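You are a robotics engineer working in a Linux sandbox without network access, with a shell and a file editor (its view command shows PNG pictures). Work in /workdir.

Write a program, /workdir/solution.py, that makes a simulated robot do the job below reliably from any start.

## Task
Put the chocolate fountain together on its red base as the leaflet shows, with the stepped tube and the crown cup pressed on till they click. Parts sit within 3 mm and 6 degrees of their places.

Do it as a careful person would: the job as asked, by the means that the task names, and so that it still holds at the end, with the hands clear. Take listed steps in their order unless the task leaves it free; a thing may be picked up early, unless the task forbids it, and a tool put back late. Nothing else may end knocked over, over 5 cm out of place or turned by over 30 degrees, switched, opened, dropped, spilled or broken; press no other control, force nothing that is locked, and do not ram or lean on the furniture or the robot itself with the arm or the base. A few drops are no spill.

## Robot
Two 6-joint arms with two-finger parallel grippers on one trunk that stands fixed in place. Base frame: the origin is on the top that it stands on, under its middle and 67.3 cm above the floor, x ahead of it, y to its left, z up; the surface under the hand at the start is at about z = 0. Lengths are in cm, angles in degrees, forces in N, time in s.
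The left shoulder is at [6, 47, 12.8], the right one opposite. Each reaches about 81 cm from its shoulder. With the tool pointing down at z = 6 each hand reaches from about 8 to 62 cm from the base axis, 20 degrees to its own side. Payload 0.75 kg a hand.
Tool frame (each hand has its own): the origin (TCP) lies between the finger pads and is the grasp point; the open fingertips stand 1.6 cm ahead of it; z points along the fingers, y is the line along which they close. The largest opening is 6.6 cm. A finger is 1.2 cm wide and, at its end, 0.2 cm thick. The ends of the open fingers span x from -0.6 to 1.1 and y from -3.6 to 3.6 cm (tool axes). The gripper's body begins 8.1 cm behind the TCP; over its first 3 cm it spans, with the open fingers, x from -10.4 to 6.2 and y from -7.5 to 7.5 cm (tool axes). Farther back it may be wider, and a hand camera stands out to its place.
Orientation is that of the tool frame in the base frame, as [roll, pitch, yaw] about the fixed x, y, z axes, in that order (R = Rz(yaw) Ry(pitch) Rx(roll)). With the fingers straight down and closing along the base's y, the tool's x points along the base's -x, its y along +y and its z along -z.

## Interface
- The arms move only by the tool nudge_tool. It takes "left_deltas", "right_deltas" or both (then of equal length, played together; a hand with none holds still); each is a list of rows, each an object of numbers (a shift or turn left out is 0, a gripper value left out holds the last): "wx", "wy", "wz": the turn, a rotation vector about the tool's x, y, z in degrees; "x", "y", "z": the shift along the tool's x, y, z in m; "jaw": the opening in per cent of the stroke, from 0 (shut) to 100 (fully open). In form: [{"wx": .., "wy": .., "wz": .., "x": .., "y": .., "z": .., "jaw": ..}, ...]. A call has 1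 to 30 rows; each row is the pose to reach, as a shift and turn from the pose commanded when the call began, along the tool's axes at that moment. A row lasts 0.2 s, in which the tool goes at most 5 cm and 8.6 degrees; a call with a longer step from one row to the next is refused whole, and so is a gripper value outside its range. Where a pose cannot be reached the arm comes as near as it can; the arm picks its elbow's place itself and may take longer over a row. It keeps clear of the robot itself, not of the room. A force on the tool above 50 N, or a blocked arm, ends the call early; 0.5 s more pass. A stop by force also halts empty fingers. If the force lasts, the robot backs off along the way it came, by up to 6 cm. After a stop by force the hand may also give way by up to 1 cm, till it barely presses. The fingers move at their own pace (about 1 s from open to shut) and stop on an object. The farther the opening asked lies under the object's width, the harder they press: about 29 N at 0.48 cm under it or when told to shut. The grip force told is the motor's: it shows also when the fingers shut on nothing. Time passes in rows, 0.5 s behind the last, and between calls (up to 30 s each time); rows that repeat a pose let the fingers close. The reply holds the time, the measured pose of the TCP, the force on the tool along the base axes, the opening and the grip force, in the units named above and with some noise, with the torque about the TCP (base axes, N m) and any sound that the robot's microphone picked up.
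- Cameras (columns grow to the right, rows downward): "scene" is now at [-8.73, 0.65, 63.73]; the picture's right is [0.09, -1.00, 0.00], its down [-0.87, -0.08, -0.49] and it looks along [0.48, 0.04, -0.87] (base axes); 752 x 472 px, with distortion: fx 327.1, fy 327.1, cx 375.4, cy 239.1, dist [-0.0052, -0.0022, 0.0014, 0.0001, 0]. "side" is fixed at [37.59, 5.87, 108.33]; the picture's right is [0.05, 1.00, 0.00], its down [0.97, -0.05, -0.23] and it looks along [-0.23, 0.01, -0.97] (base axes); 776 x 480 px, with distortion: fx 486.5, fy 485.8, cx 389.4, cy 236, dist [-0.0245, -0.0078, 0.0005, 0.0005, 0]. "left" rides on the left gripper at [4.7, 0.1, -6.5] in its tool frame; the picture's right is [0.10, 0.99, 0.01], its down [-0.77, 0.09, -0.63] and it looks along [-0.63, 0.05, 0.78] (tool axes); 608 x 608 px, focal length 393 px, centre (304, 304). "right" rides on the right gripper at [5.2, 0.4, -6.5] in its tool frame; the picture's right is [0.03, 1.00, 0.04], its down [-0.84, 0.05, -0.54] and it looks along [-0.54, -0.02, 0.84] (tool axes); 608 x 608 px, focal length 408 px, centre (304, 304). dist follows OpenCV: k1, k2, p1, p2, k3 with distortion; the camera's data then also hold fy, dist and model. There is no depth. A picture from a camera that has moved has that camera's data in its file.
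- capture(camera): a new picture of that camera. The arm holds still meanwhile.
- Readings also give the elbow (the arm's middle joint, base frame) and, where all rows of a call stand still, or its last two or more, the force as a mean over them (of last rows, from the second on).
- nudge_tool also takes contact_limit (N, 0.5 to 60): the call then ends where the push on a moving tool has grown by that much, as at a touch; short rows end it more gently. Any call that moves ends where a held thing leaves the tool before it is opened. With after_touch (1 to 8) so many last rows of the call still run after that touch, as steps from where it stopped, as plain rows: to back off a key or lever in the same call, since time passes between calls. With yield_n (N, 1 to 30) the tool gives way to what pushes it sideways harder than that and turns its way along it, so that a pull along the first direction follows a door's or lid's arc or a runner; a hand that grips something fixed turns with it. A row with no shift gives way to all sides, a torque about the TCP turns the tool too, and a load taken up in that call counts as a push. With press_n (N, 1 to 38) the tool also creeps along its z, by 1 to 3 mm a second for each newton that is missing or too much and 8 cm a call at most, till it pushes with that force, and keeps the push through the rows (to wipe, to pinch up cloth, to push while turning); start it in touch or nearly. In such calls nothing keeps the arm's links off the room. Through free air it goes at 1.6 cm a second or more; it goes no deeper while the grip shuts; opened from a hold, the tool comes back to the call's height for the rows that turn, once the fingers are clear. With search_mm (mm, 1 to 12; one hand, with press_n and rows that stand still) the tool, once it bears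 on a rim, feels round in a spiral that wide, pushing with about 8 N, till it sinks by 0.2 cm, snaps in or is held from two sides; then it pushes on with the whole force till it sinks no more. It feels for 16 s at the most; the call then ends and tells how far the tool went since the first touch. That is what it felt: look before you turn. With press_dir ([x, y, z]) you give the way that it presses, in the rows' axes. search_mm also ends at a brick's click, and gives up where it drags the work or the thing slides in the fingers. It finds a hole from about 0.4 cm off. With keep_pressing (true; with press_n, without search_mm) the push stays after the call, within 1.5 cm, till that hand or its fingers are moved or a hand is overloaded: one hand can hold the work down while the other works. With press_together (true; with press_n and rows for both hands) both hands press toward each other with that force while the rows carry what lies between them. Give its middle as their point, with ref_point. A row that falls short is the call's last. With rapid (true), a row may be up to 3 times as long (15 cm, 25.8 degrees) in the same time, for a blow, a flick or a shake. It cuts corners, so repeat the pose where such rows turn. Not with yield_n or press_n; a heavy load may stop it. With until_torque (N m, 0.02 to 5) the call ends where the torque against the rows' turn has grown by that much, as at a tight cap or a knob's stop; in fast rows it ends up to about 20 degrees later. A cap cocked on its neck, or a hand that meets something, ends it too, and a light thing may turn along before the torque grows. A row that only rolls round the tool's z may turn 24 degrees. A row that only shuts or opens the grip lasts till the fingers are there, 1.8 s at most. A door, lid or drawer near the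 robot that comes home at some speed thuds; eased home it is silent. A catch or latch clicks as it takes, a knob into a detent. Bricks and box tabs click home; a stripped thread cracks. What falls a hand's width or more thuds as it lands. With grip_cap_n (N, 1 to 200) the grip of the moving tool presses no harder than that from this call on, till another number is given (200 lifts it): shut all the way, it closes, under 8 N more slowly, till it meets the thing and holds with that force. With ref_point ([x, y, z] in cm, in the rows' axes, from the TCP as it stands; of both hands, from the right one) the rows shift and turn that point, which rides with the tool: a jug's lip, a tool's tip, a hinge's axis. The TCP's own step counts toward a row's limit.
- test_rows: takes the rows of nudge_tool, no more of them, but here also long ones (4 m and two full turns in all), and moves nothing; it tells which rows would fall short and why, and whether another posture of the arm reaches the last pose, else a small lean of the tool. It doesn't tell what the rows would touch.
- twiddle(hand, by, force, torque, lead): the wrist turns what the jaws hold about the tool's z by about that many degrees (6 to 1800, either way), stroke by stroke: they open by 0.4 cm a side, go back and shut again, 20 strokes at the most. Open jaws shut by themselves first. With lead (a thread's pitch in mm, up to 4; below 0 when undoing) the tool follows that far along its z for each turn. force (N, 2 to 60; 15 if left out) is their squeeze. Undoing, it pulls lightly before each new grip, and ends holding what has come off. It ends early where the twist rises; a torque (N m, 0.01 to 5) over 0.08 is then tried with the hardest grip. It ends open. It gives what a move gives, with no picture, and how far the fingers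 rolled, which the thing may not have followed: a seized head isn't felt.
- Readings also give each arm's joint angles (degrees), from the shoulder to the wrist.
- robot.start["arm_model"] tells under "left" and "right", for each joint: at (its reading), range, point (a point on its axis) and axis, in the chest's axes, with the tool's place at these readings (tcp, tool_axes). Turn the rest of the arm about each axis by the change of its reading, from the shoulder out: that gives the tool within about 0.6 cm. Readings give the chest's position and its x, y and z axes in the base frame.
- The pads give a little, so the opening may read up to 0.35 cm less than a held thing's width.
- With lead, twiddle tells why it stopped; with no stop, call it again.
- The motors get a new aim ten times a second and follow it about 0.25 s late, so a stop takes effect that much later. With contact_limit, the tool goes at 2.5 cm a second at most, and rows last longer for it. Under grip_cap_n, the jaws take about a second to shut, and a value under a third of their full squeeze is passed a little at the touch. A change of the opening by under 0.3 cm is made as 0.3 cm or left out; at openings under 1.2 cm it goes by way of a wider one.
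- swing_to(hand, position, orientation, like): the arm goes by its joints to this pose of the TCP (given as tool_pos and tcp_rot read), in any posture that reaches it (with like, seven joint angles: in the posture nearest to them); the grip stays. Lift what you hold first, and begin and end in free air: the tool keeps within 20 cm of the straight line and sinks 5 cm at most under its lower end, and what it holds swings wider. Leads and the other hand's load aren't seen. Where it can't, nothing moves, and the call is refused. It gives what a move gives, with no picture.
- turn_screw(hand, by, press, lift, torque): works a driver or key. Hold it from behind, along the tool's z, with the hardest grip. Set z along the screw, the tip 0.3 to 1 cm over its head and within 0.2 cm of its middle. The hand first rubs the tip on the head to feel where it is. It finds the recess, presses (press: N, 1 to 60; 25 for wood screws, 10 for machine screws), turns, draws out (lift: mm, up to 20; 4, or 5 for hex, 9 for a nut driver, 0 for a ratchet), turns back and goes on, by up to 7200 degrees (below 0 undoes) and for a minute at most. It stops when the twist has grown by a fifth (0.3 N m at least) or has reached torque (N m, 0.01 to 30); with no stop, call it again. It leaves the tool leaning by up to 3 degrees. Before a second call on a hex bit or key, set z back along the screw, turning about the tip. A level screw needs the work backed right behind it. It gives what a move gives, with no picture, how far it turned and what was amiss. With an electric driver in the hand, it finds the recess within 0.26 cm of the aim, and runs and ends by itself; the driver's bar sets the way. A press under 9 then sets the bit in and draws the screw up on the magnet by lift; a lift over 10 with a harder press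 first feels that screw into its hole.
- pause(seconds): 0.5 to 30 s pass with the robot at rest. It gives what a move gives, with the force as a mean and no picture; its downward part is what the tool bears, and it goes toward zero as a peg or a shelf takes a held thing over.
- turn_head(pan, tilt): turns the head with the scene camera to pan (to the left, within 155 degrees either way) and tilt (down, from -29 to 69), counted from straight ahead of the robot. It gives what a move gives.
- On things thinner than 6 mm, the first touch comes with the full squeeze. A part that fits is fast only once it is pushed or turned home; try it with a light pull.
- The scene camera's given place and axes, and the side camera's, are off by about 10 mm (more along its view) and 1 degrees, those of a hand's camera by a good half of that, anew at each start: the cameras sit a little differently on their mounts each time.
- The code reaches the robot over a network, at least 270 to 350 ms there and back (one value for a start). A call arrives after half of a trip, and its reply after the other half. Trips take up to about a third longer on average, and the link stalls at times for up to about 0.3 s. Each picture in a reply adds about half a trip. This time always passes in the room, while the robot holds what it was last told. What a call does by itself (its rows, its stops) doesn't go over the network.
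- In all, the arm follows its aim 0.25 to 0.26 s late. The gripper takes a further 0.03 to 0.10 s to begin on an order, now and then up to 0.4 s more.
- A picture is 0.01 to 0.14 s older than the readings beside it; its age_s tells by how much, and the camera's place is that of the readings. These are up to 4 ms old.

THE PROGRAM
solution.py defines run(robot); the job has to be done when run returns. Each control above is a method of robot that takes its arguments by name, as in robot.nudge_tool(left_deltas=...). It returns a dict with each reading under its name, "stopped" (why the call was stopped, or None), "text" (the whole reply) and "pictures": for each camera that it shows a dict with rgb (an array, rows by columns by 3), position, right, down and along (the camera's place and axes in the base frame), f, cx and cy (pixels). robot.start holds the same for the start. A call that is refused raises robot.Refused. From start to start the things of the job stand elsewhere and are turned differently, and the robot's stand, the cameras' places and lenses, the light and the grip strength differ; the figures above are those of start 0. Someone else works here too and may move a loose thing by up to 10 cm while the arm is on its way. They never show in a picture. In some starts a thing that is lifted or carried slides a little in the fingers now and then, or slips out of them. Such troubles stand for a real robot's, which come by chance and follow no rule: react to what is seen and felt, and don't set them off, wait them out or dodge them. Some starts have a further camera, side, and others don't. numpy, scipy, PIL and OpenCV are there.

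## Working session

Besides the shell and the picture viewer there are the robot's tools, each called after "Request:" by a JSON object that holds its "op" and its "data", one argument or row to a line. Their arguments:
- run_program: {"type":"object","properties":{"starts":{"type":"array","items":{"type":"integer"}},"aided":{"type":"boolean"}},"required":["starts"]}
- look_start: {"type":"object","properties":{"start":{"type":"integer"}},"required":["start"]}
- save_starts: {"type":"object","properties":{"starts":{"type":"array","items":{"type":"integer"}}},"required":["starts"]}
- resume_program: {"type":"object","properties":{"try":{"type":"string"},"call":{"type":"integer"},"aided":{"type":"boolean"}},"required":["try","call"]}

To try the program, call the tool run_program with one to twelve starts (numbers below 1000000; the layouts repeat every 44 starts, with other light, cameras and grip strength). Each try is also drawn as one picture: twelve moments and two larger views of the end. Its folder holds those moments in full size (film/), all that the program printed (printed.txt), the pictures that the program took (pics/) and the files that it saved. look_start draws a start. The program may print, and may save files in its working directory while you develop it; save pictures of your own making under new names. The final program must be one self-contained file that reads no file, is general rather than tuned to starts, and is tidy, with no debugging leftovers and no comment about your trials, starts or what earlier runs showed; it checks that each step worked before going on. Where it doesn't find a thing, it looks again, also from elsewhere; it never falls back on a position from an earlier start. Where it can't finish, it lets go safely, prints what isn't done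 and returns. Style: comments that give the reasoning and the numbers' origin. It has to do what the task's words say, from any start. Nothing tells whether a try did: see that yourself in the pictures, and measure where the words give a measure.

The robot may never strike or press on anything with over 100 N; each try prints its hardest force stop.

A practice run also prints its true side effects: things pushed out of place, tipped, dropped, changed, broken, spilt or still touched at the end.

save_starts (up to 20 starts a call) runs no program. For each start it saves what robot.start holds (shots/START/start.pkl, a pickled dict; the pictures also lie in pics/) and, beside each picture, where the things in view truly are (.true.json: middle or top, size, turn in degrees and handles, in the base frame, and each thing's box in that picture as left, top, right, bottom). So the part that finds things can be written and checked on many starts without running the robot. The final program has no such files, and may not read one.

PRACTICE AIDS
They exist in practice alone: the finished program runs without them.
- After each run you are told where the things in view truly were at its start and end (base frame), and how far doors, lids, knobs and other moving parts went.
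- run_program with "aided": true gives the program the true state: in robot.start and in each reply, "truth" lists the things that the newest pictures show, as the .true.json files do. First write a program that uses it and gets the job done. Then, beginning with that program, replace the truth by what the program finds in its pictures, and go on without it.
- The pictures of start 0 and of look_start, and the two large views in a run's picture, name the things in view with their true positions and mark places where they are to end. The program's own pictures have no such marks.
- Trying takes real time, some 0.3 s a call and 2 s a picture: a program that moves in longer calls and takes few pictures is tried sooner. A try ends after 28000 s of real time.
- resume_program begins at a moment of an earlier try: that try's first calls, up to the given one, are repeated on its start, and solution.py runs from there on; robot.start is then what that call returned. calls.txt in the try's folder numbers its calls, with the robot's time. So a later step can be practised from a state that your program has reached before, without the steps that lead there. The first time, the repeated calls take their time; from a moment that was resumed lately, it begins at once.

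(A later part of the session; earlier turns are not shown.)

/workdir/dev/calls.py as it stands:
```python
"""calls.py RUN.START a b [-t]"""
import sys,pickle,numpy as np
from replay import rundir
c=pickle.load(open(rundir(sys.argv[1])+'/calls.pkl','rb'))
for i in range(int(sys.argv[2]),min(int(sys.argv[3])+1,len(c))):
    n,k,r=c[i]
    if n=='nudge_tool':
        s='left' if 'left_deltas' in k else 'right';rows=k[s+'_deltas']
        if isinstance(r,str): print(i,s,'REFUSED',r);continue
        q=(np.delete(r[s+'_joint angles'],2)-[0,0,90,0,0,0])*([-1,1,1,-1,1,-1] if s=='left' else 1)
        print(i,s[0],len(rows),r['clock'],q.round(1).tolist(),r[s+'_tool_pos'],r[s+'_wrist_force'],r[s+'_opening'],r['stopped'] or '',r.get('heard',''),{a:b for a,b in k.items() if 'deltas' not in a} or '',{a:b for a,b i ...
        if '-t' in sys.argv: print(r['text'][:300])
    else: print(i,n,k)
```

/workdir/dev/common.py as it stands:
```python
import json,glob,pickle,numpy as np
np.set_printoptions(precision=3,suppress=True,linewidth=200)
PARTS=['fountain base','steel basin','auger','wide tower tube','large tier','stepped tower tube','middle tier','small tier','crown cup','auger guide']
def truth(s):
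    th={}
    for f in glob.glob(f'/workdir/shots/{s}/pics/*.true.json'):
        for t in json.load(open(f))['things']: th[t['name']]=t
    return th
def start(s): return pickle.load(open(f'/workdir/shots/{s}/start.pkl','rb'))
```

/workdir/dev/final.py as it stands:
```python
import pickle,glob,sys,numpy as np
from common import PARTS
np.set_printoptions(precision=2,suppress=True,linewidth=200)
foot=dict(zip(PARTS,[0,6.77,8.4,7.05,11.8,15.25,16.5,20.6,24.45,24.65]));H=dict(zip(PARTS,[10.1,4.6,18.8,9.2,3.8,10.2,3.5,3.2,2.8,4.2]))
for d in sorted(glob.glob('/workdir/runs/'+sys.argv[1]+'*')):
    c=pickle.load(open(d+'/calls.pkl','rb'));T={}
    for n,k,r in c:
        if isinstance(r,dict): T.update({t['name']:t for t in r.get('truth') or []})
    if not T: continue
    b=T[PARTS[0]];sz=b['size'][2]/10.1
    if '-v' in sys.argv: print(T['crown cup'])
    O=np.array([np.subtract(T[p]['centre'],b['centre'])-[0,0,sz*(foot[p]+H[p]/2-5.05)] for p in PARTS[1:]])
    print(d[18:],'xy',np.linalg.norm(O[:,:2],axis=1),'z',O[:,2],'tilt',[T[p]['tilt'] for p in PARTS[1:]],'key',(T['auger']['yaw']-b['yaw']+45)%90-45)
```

Request:
{"op": "run_program", "data": {
  "starts": [4,9,11,25,38,42,43,46,1,3],
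  "aided": true
}}

```text
start 4: the program ran to its end; ended at 1140 s after 688 calls; force stops 0; side effects: none; picture: runs/022_start4/film.png
truly, at the start (base frame, cm): fountain base middle [34.2, -6.6, 4.0], turned -86.0 degrees; steel basin middle [27.4, 24.3, 1.3], turned -135.0 degrees; auger middle [39.0, -52.0, 9.4], turned 161.0 degrees; wide tower tube middle [46.4, -21.0, 3.5], turned -168.0 degrees; large tier middle [50.2, 12.4, 1.0], turned -120.0 degrees; middle tier middle [45.5, -29.7, 0.8], turned -14.0 degrees; small tier middle [57.4, 24.0, 0.7], turned -141.0 degrees; auger guide middle [52.1, 32.0, 1.1], turned -9.0 degrees; stepped tower tube middle [54.1, -5.6, 1.1], turned 95.0 degrees; crown cup middle [21.8, -48.7, 0.5], turned -161.0 degrees; cream can middle [25.8, -29.6, 5.2], turned -161.0 degrees; drying peg middle [41.0, -50.8, 0.6], turned -96.0 degrees
truly, at the end (base frame, cm): fountain base middle [34.2, -6.6, 4.0], turned -86.0 degrees; steel basin middle [34.2, -6.7, 7.8], turned 131.0 degrees; auger middle [34.2, -6.6, 16.1], turned -173.0 degrees; wide tower tube middle [34.2, -6.8, 10.3], turned -170.0 degrees; large tier middle [34.2, -6.8, 12.3], turned -123.0 degrees; middle tier middle [34.2, -6.8, 16.6], turned -6.0 degrees; small tier middle [34.2, -6.8, 20.3], turned 147.0 degrees; auger guide middle [34.2, -6.7, 24.9], turned -79.0 degrees; stepped tower tube middle [34.2, -6.8, 18.5], turned -177.0 degrees; crown cup middle [34.2, -6.8, 23.8], turned -5.0 degrees; cream can middle [25.8, -29.6, 5.2], turned -161.0 degrees; drying peg middle [41.0, -50.8, 0.6], turned -96.0 degrees
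! 688 The fountain is put together.
real 1314 cpu 97

start 9: the program ran to its end; ended at 1156 s after 740 calls; force stops 0; side effects: none; picture: runs/022_start9/film.png
truly, at the start (base frame, cm): fountain base middle [49.5, -3.4, 4.5], turned 99.0 degrees; steel basin middle [46.3, 13.9, 1.9], turned -84.0 degrees; auger middle [64.6, -17.9, 9.8], turned 29.0 degrees; wide tower tube middle [10.0, -2.5, 4.1], turned -156.0 degrees; large tier middle [24.5, -23.2, 1.6], turned 133.0 degrees; middle tier middle [21.0, 26.2, 1.4], turned -60.0 degrees; small tier middle [28.4, 7.6, 1.3], turned 70.0 degrees; auger guide middle [28.1, 56.6, 1.8], turned 56.0 degrees; stepped tower tube middle [54.1, -19.7, 1.5], turned 87.0 degrees; crown cup middle [40.0, 24.7, 1.1], turned -68.0 degrees; cream can middle [50.3, -36.6, 5.6], turned -7.0 degrees; drying peg middle [63.3, -19.0, 1.2], turned -87.0 degrees
truly, at the end (base frame, cm): fountain base middle [49.5, -3.4, 4.5], turned 99.0 degrees; steel basin middle [49.5, -3.5, 8.2], turned -144.0 degrees; auger middle [49.5, -3.4, 16.2], turned 96.0 degrees; wide tower tube middle [49.5, -3.4, 10.6], turned 123.0 degrees; large tier middle [49.5, -3.4, 12.5], turned -179.0 degrees; middle tier middle [49.5, -3.4, 16.6], turned 34.0 degrees; small tier middle [49.5, -3.5, 20.4], turned 78.0 degrees; auger guide middle [49.5, -3.4, 24.8], turned -68.0 degrees; stepped tower tube middle [49.5, -3.4, 18.6], turned -86.0 degrees; crown cup middle [49.5, -3.4, 23.7], turned -176.0 degrees; cream can middle [50.3, -36.6, 5.6], turned -7.0 degrees
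! 740 The fountain is put together.
real 1396 cpu 97

start 11: the program ran to its end; ended at 1150 s after 723 calls; force stops 0; side effects: none; picture: runs/022_start11/film.png
truly, at the start (base frame, cm): fountain base middle [55.9, 4.1, 3.9], turned -128.0 degrees; steel basin middle [34.1, 34.5, 1.3], turned 67.0 degrees; auger middle [49.3, -29.0, 9.2], turned -49.0 degrees; wide tower tube middle [31.9, -15.4, 3.5], turned 28.0 degrees; large tier middle [22.6, -36.4, 0.9], turned -173.0 degrees; middle tier middle [52.3, 29.1, 0.8], turned -119.0 degrees; small tier middle [44.3, -19.3, 0.7], turned -136.0 degrees; auger guide middle [52.2, 54.6, 1.1], turned -135.0 degrees; stepped tower tube middle [16.4, -17.5, 1.1], turned 21.0 degrees; crown cup middle [37.5, 7.8, 0.5], turned 12.0 degrees; drying peg middle [47.8, -30.2, 0.6], turned -133.0 degrees; clogged air filter middle [57.7, -47.0, 8.4], turned 3.0 degrees; leaflet middle [73.4, 38.0, 11.5], turned -103.0 degrees
truly, at the end (base frame, cm): fountain base middle [55.9, 4.1, 3.9], turned -128.0 degrees; steel basin middle [55.9, 4.1, 7.6], turned 179.0 degrees; auger middle [55.8, 4.1, 15.7], turned -35.0 degrees; wide tower tube middle [55.9, 4.1, 10.0], turned 70.0 degrees; large tier middle [55.9, 4.2, 12.0], turned -103.0 degrees; middle tier middle [55.9, 4.1, 16.2], turned 173.0 degrees; small tier middle [56.0, 4.1, 19.8], turned -88.0 degrees; auger guide middle [55.9, 4.1, 24.3], turned 116.0 degrees; stepped tower tube middle [55.9, 4.1, 18.1], turned -149.0 degrees; crown cup middle [55.9, 4.1, 23.2], turned 74.0 degrees; clogged air filter middle [57.7, -47.0, 8.4], turned 3.0 degrees
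! 723 The fountain is put together.
real 1307 cpu 92

start 25: the program ran to its end; ended at 1072 s after 694 calls; force stops 0; side effects: none; picture: runs/022_start25/film.png
truly, at the start (base frame, cm): fountain base middle [42.4, 13.6, 4.4], turned -94.0 degrees; steel basin middle [32.0, 39.7, 1.7], turned -24.0 degrees; auger middle [41.2, -25.5, 9.8], turned -131.0 degrees; wide tower tube middle [45.3, -7.3, 3.9], turned 19.0 degrees; large tier middle [57.8, 26.8, 1.4], turned -69.0 degrees; middle tier middle [20.1, -6.0, 1.2], turned 57.0 degrees; small tier middle [61.8, -4.7, 1.1], turned 1.0 degrees; auger guide middle [59.7, 9.6, 1.6], turned 136.0 degrees; stepped tower tube middle [30.3, 20.9, 1.5], turned 32.0 degrees; crown cup middle [62.0, 49.9, 0.9], turned -69.0 degrees; drying peg middle [42.8, -26.9, 1.0], turned -109.0 degrees
truly, at the end (base frame, cm): fountain base middle [42.4, 13.6, 4.4], turned -94.0 degrees; steel basin middle [42.4, 13.6, 8.2], turned -47.0 degrees; wide tower tube middle [42.4, 13.6, 10.7], turned 57.0 degrees; large tier middle [42.3, 13.6, 12.7], turned -82.0 degrees; middle tier middle [42.4, 13.6, 16.9], turned 107.0 degrees; small tier middle [42.4, 13.6, 20.7], turned 119.0 degrees; auger guide middle [42.4, 13.6, 25.3], turned 123.0 degrees; stepped tower tube middle [42.4, 13.6, 18.9], turned -163.0 degrees; crown cup middle [42.4, 13.6, 24.1], turned -122.0 degrees
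! 694 The fountain is put together.
real 1198 cpu 78

start 38: the program ran to its end; ended at 1377 s after 755 calls; force stops 0; side effects: none; picture: runs/022_start38/film.png
truly, at the start (base frame, cm): fountain base middle [22.5, -3.3, 3.7], turned -7.0 degrees; steel basin middle [18.3, 19.9, 1.2], turned -49.0 degrees; auger middle [31.5, -46.2, 8.9], turned -43.0 degrees; wide tower tube middle [18.5, -18.7, 3.2], turned -84.0 degrees; large tier middle [40.7, 9.8, 0.8], turned -101.0 degrees; middle tier middle [14.9, -34.4, 0.7], turned 151.0 degrees; small tier middle [43.1, 21.8, 0.5], turned -155.0 degrees; auger guide middle [36.2, 30.5, 1.0], turned 174.0 degrees; stepped tower tube middle [46.1, -28.2, 1.0], turned -164.0 degrees; crown cup middle [30.5, -28.7, 0.4], turned 94.0 degrees; leaflet middle [60.3, 14.4, 11.8], turned -101.0 degrees; drying peg middle [30.0, -48.0, 0.4], turned -79.0 degrees; clogged air filter middle [49.0, -49.5, 8.3], turned 103.0 degrees
truly, at the end (base frame, cm): fountain base middle [22.5, -3.3, 3.7], turned -7.0 degrees; steel basin middle [22.6, -3.3, 7.3], turned -56.0 degrees; auger middle [22.5, -3.3, 15.2], turned -7.0 degrees; wide tower tube middle [22.6, -3.3, 9.7], turned -101.0 degrees; large tier middle [22.6, -3.3, 11.6], turned -106.0 degrees; middle tier middle [22.7, -3.4, 15.7], turned 146.0 degrees; small tier middle [22.6, -3.3, 19.3], turned 139.0 degrees; auger guide middle [22.6, -3.4, 23.6], turned 89.0 degrees; stepped tower tube middle [22.6, -3.3, 17.6], turned -79.0 degrees; crown cup middle [22.6, -3.3, 22.6], turned -161.0 degrees; clogged air filter middle [49.0, -49.5, 8.3], turned 103.0 degrees; paperback middle [34.0, -63.9, 6.3], turned -100.0 degrees; drying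 peg middle [30.0, -48.0, 0.4], turned -79.0 degrees
! 147 Trouble: the auger has left the fingers.
! 755 The fountain is put together.
real 1513 cpu 146

start 42: the program ran to its end; ended at 1280 s after 781 calls; force stops 0; side effects: none; picture: runs/022_start42/film.png
truly, at the start (base frame, cm): fountain base middle [31.2, 2.0, 4.3], turned 109.0 degrees; steel basin middle [20.1, 22.3, 1.6], turned 5.0 degrees; auger middle [37.5, -31.9, 9.8], turned -151.0 degrees; wide tower tube middle [43.8, 8.0, 3.8], turned 21.0 degrees; large tier middle [53.0, -9.0, 1.2], turned 9.0 degrees; middle tier middle [50.1, -22.8, 1.1], turned -143.0 degrees; small tier middle [17.3, -28.8, 0.9], turned 76.0 degrees; auger guide middle [30.4, 37.1, 1.4], turned 132.0 degrees; stepped tower tube middle [31.1, -18.6, 1.3], turned 166.0 degrees; crown cup middle [9.4, 33.1, 0.7], turned -134.0 degrees; pint of strawberry ice cream middle [40.5, -48.1, 4.0], turned 90.0 degrees; leaflet middle [54.9, 37.1, 12.1], turned -83.0 degrees; drying peg middle [38.3, -30.6, 0.8], turned -90.0 degrees; box of waffle mix middle [64.8, -40.5, 9.0], turned 7.0 degrees
truly, at the end (base frame, cm): fountain base middle [31.2, 2.0, 4.3], turned 109.0 degrees; steel basin middle [31.2, 2.0, 8.2], turned 14.0 degrees; auger middle [31.2, 2.0, 16.5], turned -67.0 degrees; wide tower tube middle [31.2, 2.0, 10.7], turned -18.0 degrees; large tier middle [31.2, 2.0, 12.7], turned 19.0 degrees; middle tier middle [31.2, 2.0, 17.0], turned -82.0 degrees; small tier middle [31.2, 2.0, 20.8], turned 158.0 degrees; auger guide middle [31.1, 2.0, 25.5], turned 33.0 degrees; stepped tower tube middle [31.2, 2.0, 19.1], turned -81.0 degrees; crown cup middle [31.2, 2.0, 24.4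], turned -16.0 degrees; pint of strawberry ice cream middle [40.5, -48.1, 4.0], turned 90.0 degrees; leaflet middle [54.9, 37.1, 12.1], turned -83.0 degrees; drying peg middle [38.3, -30.6, 0.8], turned -90.0 degrees
! 623 Trouble: the left arm stopped short: row 1 (row 1: the arm would meet the robot's body; short by 0.9 cm and 0.0 degrees).
! 630 Trouble: the left arm stopped short: row 3 (row 3: the arm would meet the robot's body; short by 0.3 cm and 0.0 degrees).
! 781 The fountain is put together.
real 1365 cpu 97

start 43: the program ran to its end; ended at 1959 s after 1028 calls; force stops 2, the hardest at 66 N; side effects: none; picture: runs/022_start43/film.png
truly, at the start (base frame, cm): fountain base middle [38.6, 12.9, 3.5], turned -50.0 degrees; steel basin middle [37.6, 35.1, 1.1], turned -42.0 degrees; auger middle [44.9, -22.0, 8.6], turned -134.0 degrees; wide tower tube middle [35.9, -7.3, 3.1], turned -66.0 degrees; large tier middle [11.1, 24.3, 0.7], turned 178.0 degrees; middle tier middle [34.0, -18.6, 0.6], turned 79.0 degrees; small tier middle [23.5, -4.4, 0.5], turned -39.0 degrees; auger guide middle [26.5, 41.6, 0.9], turned -53.0 degrees; stepped tower tube middle [51.9, -1.3, 0.8], turned -19.0 degrees; crown cup middle [30.0, 61.5, 0.3], turned 68.0 degrees; bottle of water middle [61.1, 22.9, 8.6], turned -173.0 degrees; bottle of water middle [59.5, 8.9, 8.6], turned 6.0 degrees; drying peg middle [46.0, -22.8, 0.4], turned -87.0 degrees; leaflet middle [55.6, 56.7, 11.3], turned -80.0 degrees
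truly, at the end (base frame, cm): fountain base middle [38.6, 12.9, 3.5], turned -50.0 degrees; steel basin middle [38.7, 12.8, 7.1], turned -59.0 degrees; auger middle [38.6, 12.8, 14.8], turned -46.0 degrees; wide tower tube middle [38.6, 12.8, 9.4], turned -43.0 degrees; large tier middle [38.6, 12.8, 11.3], turned -135.0 degrees; middle tier middle [38.7, 12.7, 15.2], turned 99.0 degrees; small tier middle [38.7, 12.8, 18.7], turned -31.0 degrees; auger guide middle [19.0, 22.6, 0.2], turned -118.0 degrees; stepped tower tube middle [38.6, 12.8, 17.1], turned 158.0 degrees; crown cup middle [38.6, 12.8, 22.0], turned -90.0 degrees; leaflet middle [55.6, 56.7, 11.3], turned -80.0 degrees
! 870 Trouble: the fingers closed to 1.85 cm, which does not fit the auger guide.
! 930 Trouble: the fingers closed to 2.28 cm, which does not fit the auger guide.
! 1000 Trouble: the left arm stopped short: stopped in row 1 (left hand): the force on the tool passed its limit at 66 N (the readings are from after the stop); the commanded pose is now the measured one.
! 1025 Trouble: the fingers closed to 2.3 cm, which does not fit the auger guide.
! 1027 Trouble: the auger guide does not get home.
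! 1028 Not done: auger guide.
real 1807 cpu 188

start 46: the program ran to its end; ended at 1201 s after 691 calls; force stops 0; side effects: none; picture: runs/022_start46/film.png
truly, at the start (base frame, cm): fountain base middle [24.5, -12.7, 4.4], turned 17.0 degrees; steel basin middle [62.7, -13.2, 1.9], turned -74.0 degrees; auger middle [55.8, -33.6, 9.5], turned -126.0 degrees; wide tower tube middle [21.6, -35.4, 4.0], turned 20.0 degrees; large tier middle [16.4, 15.5, 1.5], turned -92.0 degrees; middle tier middle [39.4, 16.1, 1.4], turned -82.0 degrees; small tier middle [15.2, 30.9, 1.3], turned -176.0 degrees; auger guide middle [33.7, 37.2, 1.7], turned -162.0 degrees; stepped tower tube middle [52.3, -0.8, 1.8], turned -105.0 degrees; crown cup middle [28.3, -28.7, 1.1], turned 33.0 degrees; leaflet middle [58.0, 28.0, 12.1], turned -84.0 degrees; drying peg middle [56.5, -31.8, 1.2], turned -70.0 degrees
truly, at the end (base frame, cm): fountain base middle [24.5, -12.7, 4.4], turned 17.0 degrees; steel basin middle [24.5, -12.6, 8.0], turned -54.0 degrees; auger middle [24.5, -12.6, 15.9], turned -74.0 degrees; wide tower tube middle [24.4, -12.6, 10.4], turned 59.0 degrees; large tier middle [24.4, -12.6, 12.2], turned -34.0 degrees; middle tier middle [24.5, -12.6, 16.3], turned -167.0 degrees; small tier middle [24.4, -12.6, 19.9], turned 102.0 degrees; auger guide middle [24.5, -12.5, 24.2], turned 50.0 degrees; stepped tower tube middle [24.4, -12.6, 18.2], turned 156.0 degrees; crown cup middle [24.4, -12.6, 23.2], turned 20.0 degrees
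! 79 Trouble: the basin has left the fingers.
! 691 The fountain is put together.
real 1364 cpu 129

start 1: the program ran to its end; ended at 1224 s after 707 calls; force stops 0; side effects: none; picture: runs/022_start1/film.png
truly, at the start (base frame, cm): fountain base middle [23.9, 3.2, 3.9], turned 121.0 degrees; steel basin middle [16.4, 26.3, 1.5], turned -162.0 degrees; auger middle [32.3, -39.8, 9.2], turned 92.0 degrees; wide tower tube middle [38.2, -29.9, 3.5], turned -24.0 degrees; large tier middle [40.5, 17.8, 1.1], turned -75.0 degrees; middle tier middle [61.3, -21.3, 1.0], turned 152.0 degrees; small tier middle [41.9, -13.4, 0.8], turned -137.0 degrees; auger guide middle [29.9, 33.1, 1.3], turned 140.0 degrees; stepped tower tube middle [19.9, -30.1, 1.1], turned -67.0 degrees; crown cup middle [52.8, -6.6, 0.6], turned 67.0 degrees; drying peg middle [32.3, -39.8, 0.7], turned -83.0 degrees; cream can middle [36.9, -53.7, 5.3], turned -117.0 degrees; leaflet middle [55.7, 27.6, 11.3], turned -85.0 degrees
truly, at the end (base frame, cm): fountain base middle [23.9, 3.2, 3.9], turned 121.0 degrees; steel basin middle [24.0, 3.2, 7.6], turned -156.0 degrees; auger middle [23.9, 3.3, 15.5], turned -152.0 degrees; wide tower tube middle [24.0, 3.2, 10.0], turned 41.0 degrees; large tier middle [24.0, 3.2, 11.9], turned -106.0 degrees; middle tier middle [24.0, 3.2, 16.0], turned -159.0 degrees; small tier middle [24.0, 3.2, 19.6], turned -138.0 degrees; auger guide middle [24.0, 3.2, 24.0], turned 48.0 degrees; stepped tower tube middle [24.0, 3.2, 17.9], turned -120.0 degrees; crown cup middle [24.0, 3.2, 22.9], turned 87.0 degrees; cream can middle [36.9, -53.7, 5.3], turned -117.0 degrees; drying peg middle [32.3, -39.7, 0.7], turned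 -83.0 degrees
! 307 Trouble: the stepped tube is not where it was.
! 707 The fountain is put together.
real 1349 cpu 112

start 3: the program ran to its end; ended at 1071 s after 669 calls; force stops 0; side effects: none; picture: runs/022_start3/film.png
truly, at the start (base frame, cm): fountain base middle [36.0, -4.5, 4.2], turned 93.0 degrees; steel basin middle [24.1, 22.0, 1.8], turned 158.0 degrees; auger middle [29.4, -29.7, 9.3], turned -80.0 degrees; wide tower tube middle [21.0, -5.6, 3.8], turned 23.0 degrees; large tier middle [40.7, 15.8, 1.4], turned -86.0 degrees; middle tier middle [18.1, -35.7, 1.3], turned -81.0 degrees; small tier middle [46.8, -28.2, 1.2], turned 25.0 degrees; auger guide middle [27.8, 40.0, 1.6], turned 152.0 degrees; stepped tower tube middle [24.1, -19.4, 1.5], turned -175.0 degrees; crown cup middle [39.9, 28.6, 1.0], turned -122.0 degrees; drying peg middle [31.1, -29.5, 1.1], turned -111.0 degrees; can of lime seltzer middle [58.9, -6.2, 5.5], turned -2.0 degrees; clogged air filter middle [40.6, -51.0, 8.6], turned 121.0 degrees; leaflet middle [61.2, 31.8, 12.6], turned -99.0 degrees
truly, at the end (base frame, cm): fountain base middle [36.0, -4.5, 4.2], turned 93.0 degrees; steel basin middle [36.0, -4.5, 7.8], turned 136.0 degrees; auger middle [36.0, -4.5, 15.4], turned 2.0 degrees; wide tower tube middle [36.0, -4.4, 10.0], turned 22.0 degrees; large tier middle [36.1, -4.4, 11.9], turned -117.0 degrees; middle tier middle [36.1, -4.4, 15.8], turned -3.0 degrees; small tier middle [36.0, -4.4, 19.3], turned 88.0 degrees; auger guide middle [36.0, -4.4, 23.6], turned 39.0 degrees; stepped tower tube middle [36.0, -4.4, 17.7], turned -92.0 degrees; crown cup middle [36.0, -4.4, 22.6], turned 146.0 degrees; clogged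 air filter middle [40.6, -51.0, 8.6], turned 121.0 degrees; paperback middle [41.0, 51.8, 6.8], turned -42.0 degrees; drying peg middle [31.1, -29.5, 1.1], turned -111.0 degrees
! 669 The fountain is put together.
real 1277 cpu 95
```

```bash
cd /workdir/dev && python3 final.py 022 | cut -c1-200; grep -h "pressed" ../runs/022*/log.txt | awk '{printf "%s %s; ",$4,$(NF-1)}'; echo; sed -n '/^== auger guide/,$p' ../runs/022_start43/log.txt | grep -v "^    [bwlsmc]\|^    auger \[\|down" | cut -c1-170
```

```text
start1 xy [0.1 0.1 0.1 0.1 0.1 0.1 0.1 0.1 0.1] z [ 0.04 -0.01  0.09  0.12  0.06  0.08  0.08  0.05  0.33] tilt [0, 0, 0, 0, 0, 1, 1, 0, 0] key -3.0
start11 xy [0.  0.1 0.  0.1 0.  0.  0.1 0.  0. ] z [-0.04 -0.07 -0.04  0.05 -0.04  0.01 -0.06 -0.06  0.2 ] tilt [0, 0, 0, 0, 0, 1, 2, 0, 0] key 3.0
start25 xy [0.  0.1 0.  0.1 0.  0.  0.  0.  0. ] z [-0.02 -0.12  0.03  0.08 -0.04 -0.05 -0.   -0.07  0.27] tilt [0, 0, 0, 0, 0, 1, 1, 0, 0] key 1.0
start3 xy [0.   0.   0.1  0.14 0.1  0.14 0.1  0.1  0.1 ] z [ 0.06 -0.04 -0.02  0.08  0.02 -0.03 -0.01  0.07  0.28] tilt [0, 0, 0, 0, 0, 1, 0, 0, 0] key -1.0
start38 xy [0.1  0.   0.1  0.1  0.1  0.22 0.1  0.1  0.14] z [-0.02  0.01  0.05  0.11  0.11  0.11  0.15  0.16  0.35] tilt [0, 0, 0, 0, 0, 1, 1, 0, 0] key 0.0
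start4 xy [0.1 0.  0.2 0.2 0.2 0.2 0.2 0.2 0.1] z [-0.02 -0.02  0.03  0.08 -0.04  0.05 -0.    0.03  0.27] tilt [0, 0, 0, 0, 0, 1, 1, 0, 0] key 3.0
start42 xy [0.  0.  0.  0.  0.  0.  0.  0.  0.1] z [ 0.04 -0.05  0.06  0.09  0.11  0.02  0.03  0.12  0.36] tilt [0, 0, 0, 0, 0, 2, 2, 0, 0] key 4.0
start43 xy [ 0.14  0.1   0.1   0.1   0.1   0.22  0.14  0.1  21.87] z [  0.06   0.06   0.08   0.18   0.12   0.07   0.09   0.17 -22.42] tilt [0, 0, 0, 0, 0, 2, 1, 0, 95] key 4.0
start46 xy [0.1  0.1  0.14 0.14 0.14 0.1  0.14 0.14 0.2 ] z [-0.02  0.01  0.05  0.01  0.01  0.01  0.05  0.06  0.25] tilt [0, 0, 0, 0, 0, 1, 1, 0, 0] key -1.0
start9 xy [0.1 0.  0.  0.  0.  0.  0.1 0.  0. ] z [-0.   -0.04  0.02  0.04  0.01 -0.05  0.11  0.05  0.32] tilt [0, 0, 0, 0, 0, 0, 1, 0, 0] key -3.0
True 1.4]; True 2.3]; True 1.3]; True 1.7]; True 2.5]; True 2.4]; True 2.8]; True 2.7]; True 1.9]; True 2.5]; True 1.7]; True 3.8]; True 0.4]; True 4.8]; True 0.5]; True 0.9]; True 3.6]; True 1.7]; True 0.1]; True 1.2]; 
== auger guide 732 left 50 ease 0.63 [ -57.   -6.   48.   32.   77. -143.]  cpu 128
   # 736 l guid 0.60
   # 738 l guid 0.56 guid 0.56
   # 740 l guid 0.61 guid 0.60
 gripped 741 1.84 28.0
   # 742 l guid 0.64
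   # 744 l guid 0.60 guid 0.60
 picked 1.91 [ 0.02  0.01  0.03  0.44  2.04 -0.  ]  ERR [-0.07 -0.08 -0.11] t0
! 745 Trouble: the auger guide has left the fingers.
surveyed 790 size [0.9  0.88] table -0.71 cpu 136
    auger guide [18.93 22.66  0.36] 85   ERR [-0.04 -0.1  -0.11] t95
== auger guide 790 left 50 ease 0.48 [-108.   -2.   53.   50.   63.   43.]  cpu 136
   # 794 l guid 0.44 guid 0.49
== auger guide 794 left 26 ease 0.13 [-35.   2.  36. -29.  66.  -7.]  cpu 140
   # 798 l guid 0.76 guid 0.62
! 805 Trouble: the left arm stopped short: stopped in row 1 (left hand): the force on the tool passed its limit at 51 N (the readings are from after the stop); the comman
   # 800 l guid 0.78 guid 0.77
== auger guide 807 left -30 ease 0.10 [ -95.  -11.   53.   41.   55. -114.] RELAY [14.48 -1.48  0.07] cpu 144
! 810 Trouble: the auger guide is not where it was.
   # 810 l base 0.63 basi 0.75 larg 0.68 midd 0.71 guid 0.39 guid 0.35
surveyed 854 size [0.9  0.88] table -0.71 cpu 152
    auger guide [18.95 22.69  0.32] 84   ERR [-0.04 -0.06 -0.15] t95
== auger guide 854 left 50 ease 0.46 [-107.   -2.   53.   50.   62.   44.]  cpu 152
   # 858 l guid 0.48 guid 0.50
== auger guide 858 left -30 ease 0.10 [ -97.   -9.   53.   44.   55. -119.] RELAY [14.48 -1.48  0.07] cpu 155
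   # 861 l base 0.67 basi 0.67 larg 0.75 midd 0.69 smal 0.91 guid 0.44 guid 0.39
   # 863 l guid 0.40 guid 0.46
   # 866 l guid 0.36 guid 0.49
 gripped 870 1.85 28.1
! 870 Trouble: the fingers closed to 1.85 cm, which does not fit the auger guide.
surveyed 916 size [0.9  0.88] table -0.71 cpu 164
    auger guide [18.79 22.49  0.33] 85   ERR [-0.   -0.07 -0.14] t95
== auger guide 916 left 50 ease 0.53 [-109.   -5.   57.   54.   60.   45.]  cpu 164
   # 920 l guid 0.48 guid 0.51
== auger guide 920 left 0 ease 0.05 [-68. -10.  43.   5.  54. -58.] RELAY [13.86 -3.    0.07] cpu 168
   # 924 l base 0.72 guid 0.54 guid 0.45
   # 926 l guid 0.45 guid 0.52
   # 929 l guid 0.43 guid 0.47
 gripped 930 2.28 27.6
! 930 Trouble: the fingers closed to 2.28 cm, which does not fit the auger guide.
surveyed 975 size [0.9  0.88] table -0.72 cpu 176
    auger guide [18.83 22.6   0.32] 84   ERR [ 0.02 -0.07 -0.15] t95
== auger guide 975 left 50 ease 0.56 [-109.   -6.   58.   54.   59.   46.]  cpu 176
   # 979 l guid 0.49 guid 0.51
== auger guide 979 left -30 ease 0.02 [ -98.  -20.   66.   56.   44. -127.] RELAY [14.48 -1.48  0.06] cpu 180
   # 983 l base 0.67 basi 0.75 larg 0.67 midd 0.64 smal 0.76 guid 0.56 guid 0.45
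   # 985 l guid 0.38 guid 0.50
! 1000 Trouble: the left arm stopped short: stopped in row 1 (left hand): the force on the tool passed its limit at 66 N (the readings are from after the stop); the comma
   # 993 l guid 0.43 guid 0.48
== auger guide 1002 left 0 ease 0.02 [-73.   7.  26.  16.  73. -71.] RELAY [13.86 -3.    0.06] cpu 184
   # 1005 l base 0.62 basi 0.80 guid 0.80 guid 0.51
== auger guide 1005 left 0 ease 0.02 [-58. -18.  51.  -7.  46. -28.] RELAY [14.48 -1.48  0.06] cpu 188
   # 1008 l base 0.60 basi 0.77 guid 0.52 guid 0.42
   # 1010 l guid 0.48 guid 0.53
   # 1018 l guid 0.46 guid 0.51
 gripped 1025 2.3 27.7
! 1025 Trouble: the fingers closed to 2.3 cm, which does not fit the auger guide.
! 1027 Trouble: the auger guide does not get home.
! 1028 Not done: auger guide.
```

```bash
cd /workdir/dev && python3 calls.py 22.43 799 807 | cut -c1-130; python3 calls.py 22.43 984 1000 | cut -c1-130; python3 replay.py 22.43 794 798 800 858 861 866 924 929 -s0.75
```

```text
799 l 4 1439.9 [-36.1, 6.6, 38.7, -34.7, 58.5, -7.5] [22.84, 22.76, 3.33] [0.8, 0.5, 1.8] 4.1    
800 capture {'camera': 'left'}
801 l 3 1441.9 [-38.1, 9.3, 40.5, -37.0, 54.8, -6.3] [21.71, 22.26, 1.33] [2.0, 3.2, 9.7] 4.1    
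802 l 1 1443.0 [-37.9, 9.6, 40.2, -37.1, 55.2, -6.4] [21.73, 22.25, 1.31] [-2.5, 9.5, 19.4] 4.11    
803 l 1 1444.0 [-37.7, 9.6, 40.4, -37.5, 55.1, -6.4] [21.76, 22.25, 1.3] [-1.0, 12.4, 31.2] 4.11    
804 l 1 1445.0 [-37.8, 9.5, 40.4, -37.4, 54.9, -6.7] [21.76, 22.24, 1.29] [-4.3, 17.3, 36.5] 4.11    
805 l 1 1446.5 [-37.9, 9.4, 40.3, -37.0, 55.0, -7.2] [21.76, 22.26, 1.33] [-0.6, 0.4, 0.8] 4.08 stopped in row 1 (left hand): the 
806 l 1 1447.5 [-37.9, 9.4, 40.3, -37.0, 55.0, -7.2] [21.76, 22.26, 1.33] [-1.0, 1.1, 2.6] 4.08    {'stops so far': '1, the hardes
807 l 7 1449.7 [-33.0, 4.0, 34.9, -31.9, 66.3, -10.6] [24.15, 23.73, 6.35] [0.0, -1.3, -1.9] 4.1    {'stops so far': '1, the harde
984 l 5 1890.7 [-90.0, -10.2, 65.3, 65.4, 34.3, -140.4] [16.26, 23.66, 2.61] [-0.5, 0.9, 0.8] 3.67    {'stops so far': '1, the har
985 capture {'camera': 'left'}
986 l 3 1892.8 [-86.2, -4.0, 65.2, 75.1, 31.7, -150.1] [17.72, 23.56, 0.69] [-3.7, 5.9, 7.1] 3.72    {'stops so far': '1, the hard
987 l 1 1893.9 [-86.3, -3.8, 64.6, 73.5, 32.0, -148.0] [17.71, 23.51, 0.67] [-3.0, 6.0, 6.9] 3.72    {'stops so far': '1, the hard
988 l 1 1895.0 [-86.4, -3.7, 64.6, 73.6, 32.1, -148.4] [17.69, 23.49, 0.66] [-5.2, 10.1, 15.9] 3.81    {'stops so far': '1, the ha
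989 l 1 1896.1 [-86.5, -3.8, 64.9, 74.5, 32.1, -150.1] [17.71, 23.51, 0.69] [-0.4, 7.2, 10.6] 3.81    {'stops so far': '1, the har
990 l 1 1897.2 [-87.2, -3.8, 64.2, 72.9, 31.5, -149.4] [17.16, 22.96, 0.75] [0.3, 1.7, 0.2] 3.69    {'stops so far': '1, the harde
991 l 1 1898.3 [-87.3, -3.6, 64.6, 75.1, 31.5, -150.2] [17.26, 23.0, 0.69] [-7.7, 2.2, 12.2] 3.66    {'stops so far': '1, the hard
992 l 1 1899.3 [-87.3, -3.7, 64.7, 75.0, 31.8, -150.4] [17.31, 23.12, 0.69] [-3.8, -4.4, 1.4] 3.6    {'stops so far': '1, the hard
993 capture {'camera': 'left'}
994 l 1 1900.9 [-86.5, -3.8, 64.4, 72.4, 32.2, -148.5] [17.65, 23.47, 0.73] [-3.3, 0.3, 1.1] 3.66    {'stops so far': '1, the hard
995 l 1 1902.0 [-86.2, -3.8, 64.3, 72.2, 32.0, -147.2] [17.69, 23.47, 0.7] [-6.4, 7.3, 11.0] 3.72    {'stops so far': '1, the hard
996 l 1 1903.1 [-86.3, -3.8, 64.5, 72.9, 31.9, -147.9] [17.67, 23.49, 0.7] [-8.1, 4.9, 16.3] 3.72    {'stops so far': '1, the hard
997 l 1 1904.2 [-86.3, -3.9, 64.6, 73.4, 31.8, -148.4] [17.68, 23.45, 0.7] [-15.1, 18.2, 25.0] 3.86    {'stops so far': '1, the ha
998 l 1 1905.2 [-86.3, -3.8, 64.5, 73.2, 32.0, -148.4] [17.69, 23.45, 0.7] [-8.3, 17.7, 20.6] 3.84    {'stops so far': '1, the har
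999 l 1 1906.2 [-86.3, -3.7, 64.4, 73.0, 32.0, -149.0] [17.67, 23.42, 0.71] [-13.6, 21.3, 26.6] 3.94    {'stops so far': '1, the h
1000 l 1 1907.6 [-86.5, -3.5, 64.4, 72.7, 32.3, -148.8] [17.63, 23.55, 0.61] [-0.2, -4.0, 0.9] 2.81 stopped in row 1 (left hand): 
```

```bash
cd /workdir && ls && wc -l src/* && cat dev/build.sh && cat src/a_head.py
```

```text
__pycache__
dev
pics
runs
shots
solution.py
src
start0
v
  149 src/a_head.py
  146 src/b_shapes.py
  118 src/c_belief.py
  214 src/d_vision.py
  213 src/e_arm.py
  133 src/f_room.py
  138 src/g_cell.py
  162 src/h_survey.py
  128 src/i_plan.py
  105 src/j_scout.py
  343 src/k_job.py
 1849 total
#!/bin/bash
# usage: build.sh [extra files appended after src]
cd /workdir; cat src/*.py "$@" > solution.py; python3 -m py_compile solution.py
"""Puts the chocolate fountain together on its red base.

The parts fit with about half a millimetre of play, while the arms and cameras are read a centimetre and
some degrees wrong. So one Kalman filter holds all that is unknown (the faults of arms and cameras, the size
of the set, the place of each part), and every picture corrects it by matching the parts' outlines to its edges.
Each part is picked up, measured in the fingers, threaded down over the tower and checked where it sits.

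Lengths are in cm, joint angles in degrees, small corrections in radians; poses are 4 x 4 matrices.
"""
from collections import namedtuple
from contextlib import contextmanager, suppress
from copy import copy
from itertools import product

import cv2
import numpy as np
from numpy.linalg import inv, norm
from scipy import ndimage
from scipy.spatial import cKDTree
from scipy.spatial.transform import Rotation

X, Y, Z = 0, 1, 2
UP = np.array([0.0, 0.0, 1.0])


class Trouble(Exception):
    """A step did not work out; the message tells what was seen or felt."""


# ---------------------------------------------------------------------------------------------- geometry

def shift(offset):
    offset = np.asarray(offset, float)
    pose = np.tile(np.eye(4), offset.shape[:-1] + (1, 1))
    pose[..., :3, 3] = offset
    return pose


def lift(height):
    return shift(np.multiply.outer(height, UP))


def turn(axis, degrees):
    angle = np.radians(degrees)
    i, j = (axis + 1) % 3, (axis + 2) % 3
    pose = np.tile(np.eye(4), np.shape(angle) + (1, 1))
    pose[..., i, i] = pose[..., j, j] = np.cos(angle)
    pose[..., j, i] = np.sin(angle)
    pose[..., i, j] = -np.sin(angle)
    return pose


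def rigid(six):
    """The pose for a shift (first three numbers) and a rotation vector (last three)."""
    pose = np.eye(4)
    pose[:3, :3] = cv2.Rodrigues(np.array(six[3:], float))[0]
    pose[:3, 3] = six[:3]
    return pose


def six_of(pose):
    return np.r_[pose[:3, 3], Rotation.from_matrix(pose[:3, :3]).as_rotvec()]


def apply(pose, points):
    """Points (n, 3) or one point, moved by a pose or by a stack of poses."""
    points = np.asarray(points, float)
    moved = np.atleast_2d(points) @ np.swapaxes(pose[..., :3, :3], -1, -2) + pose[..., None, :3, 3]
    return moved if points.ndim > 1 else moved[..., 0, :]


def lean(pose):
    """The angle between a pose's z and the vertical."""
    return np.degrees(np.arccos(np.clip(pose[..., 2, 2], -1, 1)))


def is_lying(pose):
    return 45 < lean(pose) < 135


def bearing(vector):
    return np.degrees(np.arctan2(vector[..., Y], vector[..., X]))


def ring(radius, height, count):
    angle = np.arange(count) * 2 * np.pi / count
    return np.c_[radius * np.cos(angle), radius * np.sin(angle), np.full(count, height)]


# -------------------------------------------------------------------------------------------- kinematics

# From robot.start["arm_model"], with the upper arm upright and the forearm level: the shoulder's place, the
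# way to the elbow, and the lengths from elbow to wrist and from wrist to TCP.
SHOULDER = {"left": np.array([6.0, 47.0, 12.8]), "right": np.array([6.0, -47.0, 12.8])}
UPPER_ARM = np.array([5.955, 0.0, 30.0])
FOREARM, HAND = 30.0, 19.97
JOINT_AXES = (Z, Y, Y, X, Y, X)
JOINT_LOW = np.array([-175.0, -104, -88, -175, 6, -175])
JOINT_HIGH = np.array([175.0, 70, 88, 175, 126, 175])
SWEEP = np.array([1, 1, 0.9, 0.35, 0.5, 0.3])  # about how far the hand goes for a degree of each joint
FLANGE = shift([HAND, 0, 0]) @ turn(Y, 90)
# The robot counts the elbow from 90 degrees, and the left arm's three rolling joints the other way round.
JOINT_ZERO = np.array([0.0, 0, 90, 0, 0, 0])
JOINT_SIGN = {"left": np.array([-1.0, 1, 1, -1, 1, -1]), "right": np.ones(6)}


def links(side, joints):
    """The pose of each link in the one before it."""
    none = np.zeros(3)
    offsets = (SHOULDER[side], none, UPPER_ARM, [FOREARM, 0, 0], none, none)
    return [shift(offset) @ turn(axis, joints[..., i]) for i, (offset, axis) in enumerate(zip(offsets, JOINT_AXES))]


def skeleton(side, joints):
    """The elbow's place and the tool's pose, as the robot would read them."""
    waist, upper, fore, roll, bend, wrist = links(side, joints)
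    elbow = waist @ upper @ fore
    return elbow[..., :3, 3], elbow @ roll @ bend @ wrist @ FLANGE


def forward(side, joints):
    return skeleton(side, joints)[1]


def inverse(side, tool):
    """Joint angles for tool poses; NaN beyond reach. The wrist is always bent to the same side, because the
    robot cannot follow rows through the posture in which it is straight."""
    wrist = tool @ inv(FLANGE)
    span = wrist[..., :3, 3] - SHOULDER[side]
    reach, upper = norm(span, axis=-1), norm(UPPER_ARM)
    crook = np.arctan2(UPPER_ARM[X], UPPER_ARM[Z])
    with np.errstate(invalid="ignore"):
        at_shoulder = np.arccos((upper ** 2 + reach ** 2 - FOREARM ** 2) / (2 * upper * reach))
        at_elbow = np.arccos((upper ** 2 + FOREARM ** 2 - reach ** 2) / (2 * upper * FOREARM))
    waist = bearing(span)
    shoulder = np.degrees(np.arccos(span[..., Z] / reach) - at_shoulder - crook)
    elbow = np.degrees(np.pi / 2 - at_elbow + crook)
    rest = turn(Y, -shoulder - elbow) @ turn(Z, -waist) @ wrist
    roll = np.arctan2(rest[..., 1, 0], -rest[..., 2, 0])
    pitch = np.arccos(np.clip(rest[..., 0, 0], -1, 1))
    twist = np.arctan2(rest[..., 0, 1], rest[..., 0, 2])
    return np.stack([waist, shoulder, elbow, *np.degrees([roll, pitch, twist])], -1)


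def leeway(joints):
    """Degrees left to the nearest end stop; negative where the posture is impossible."""
    return np.nan_to_num(np.minimum(joints - JOINT_LOW, JOINT_HIGH - joints).min(-1), nan=-99)
```

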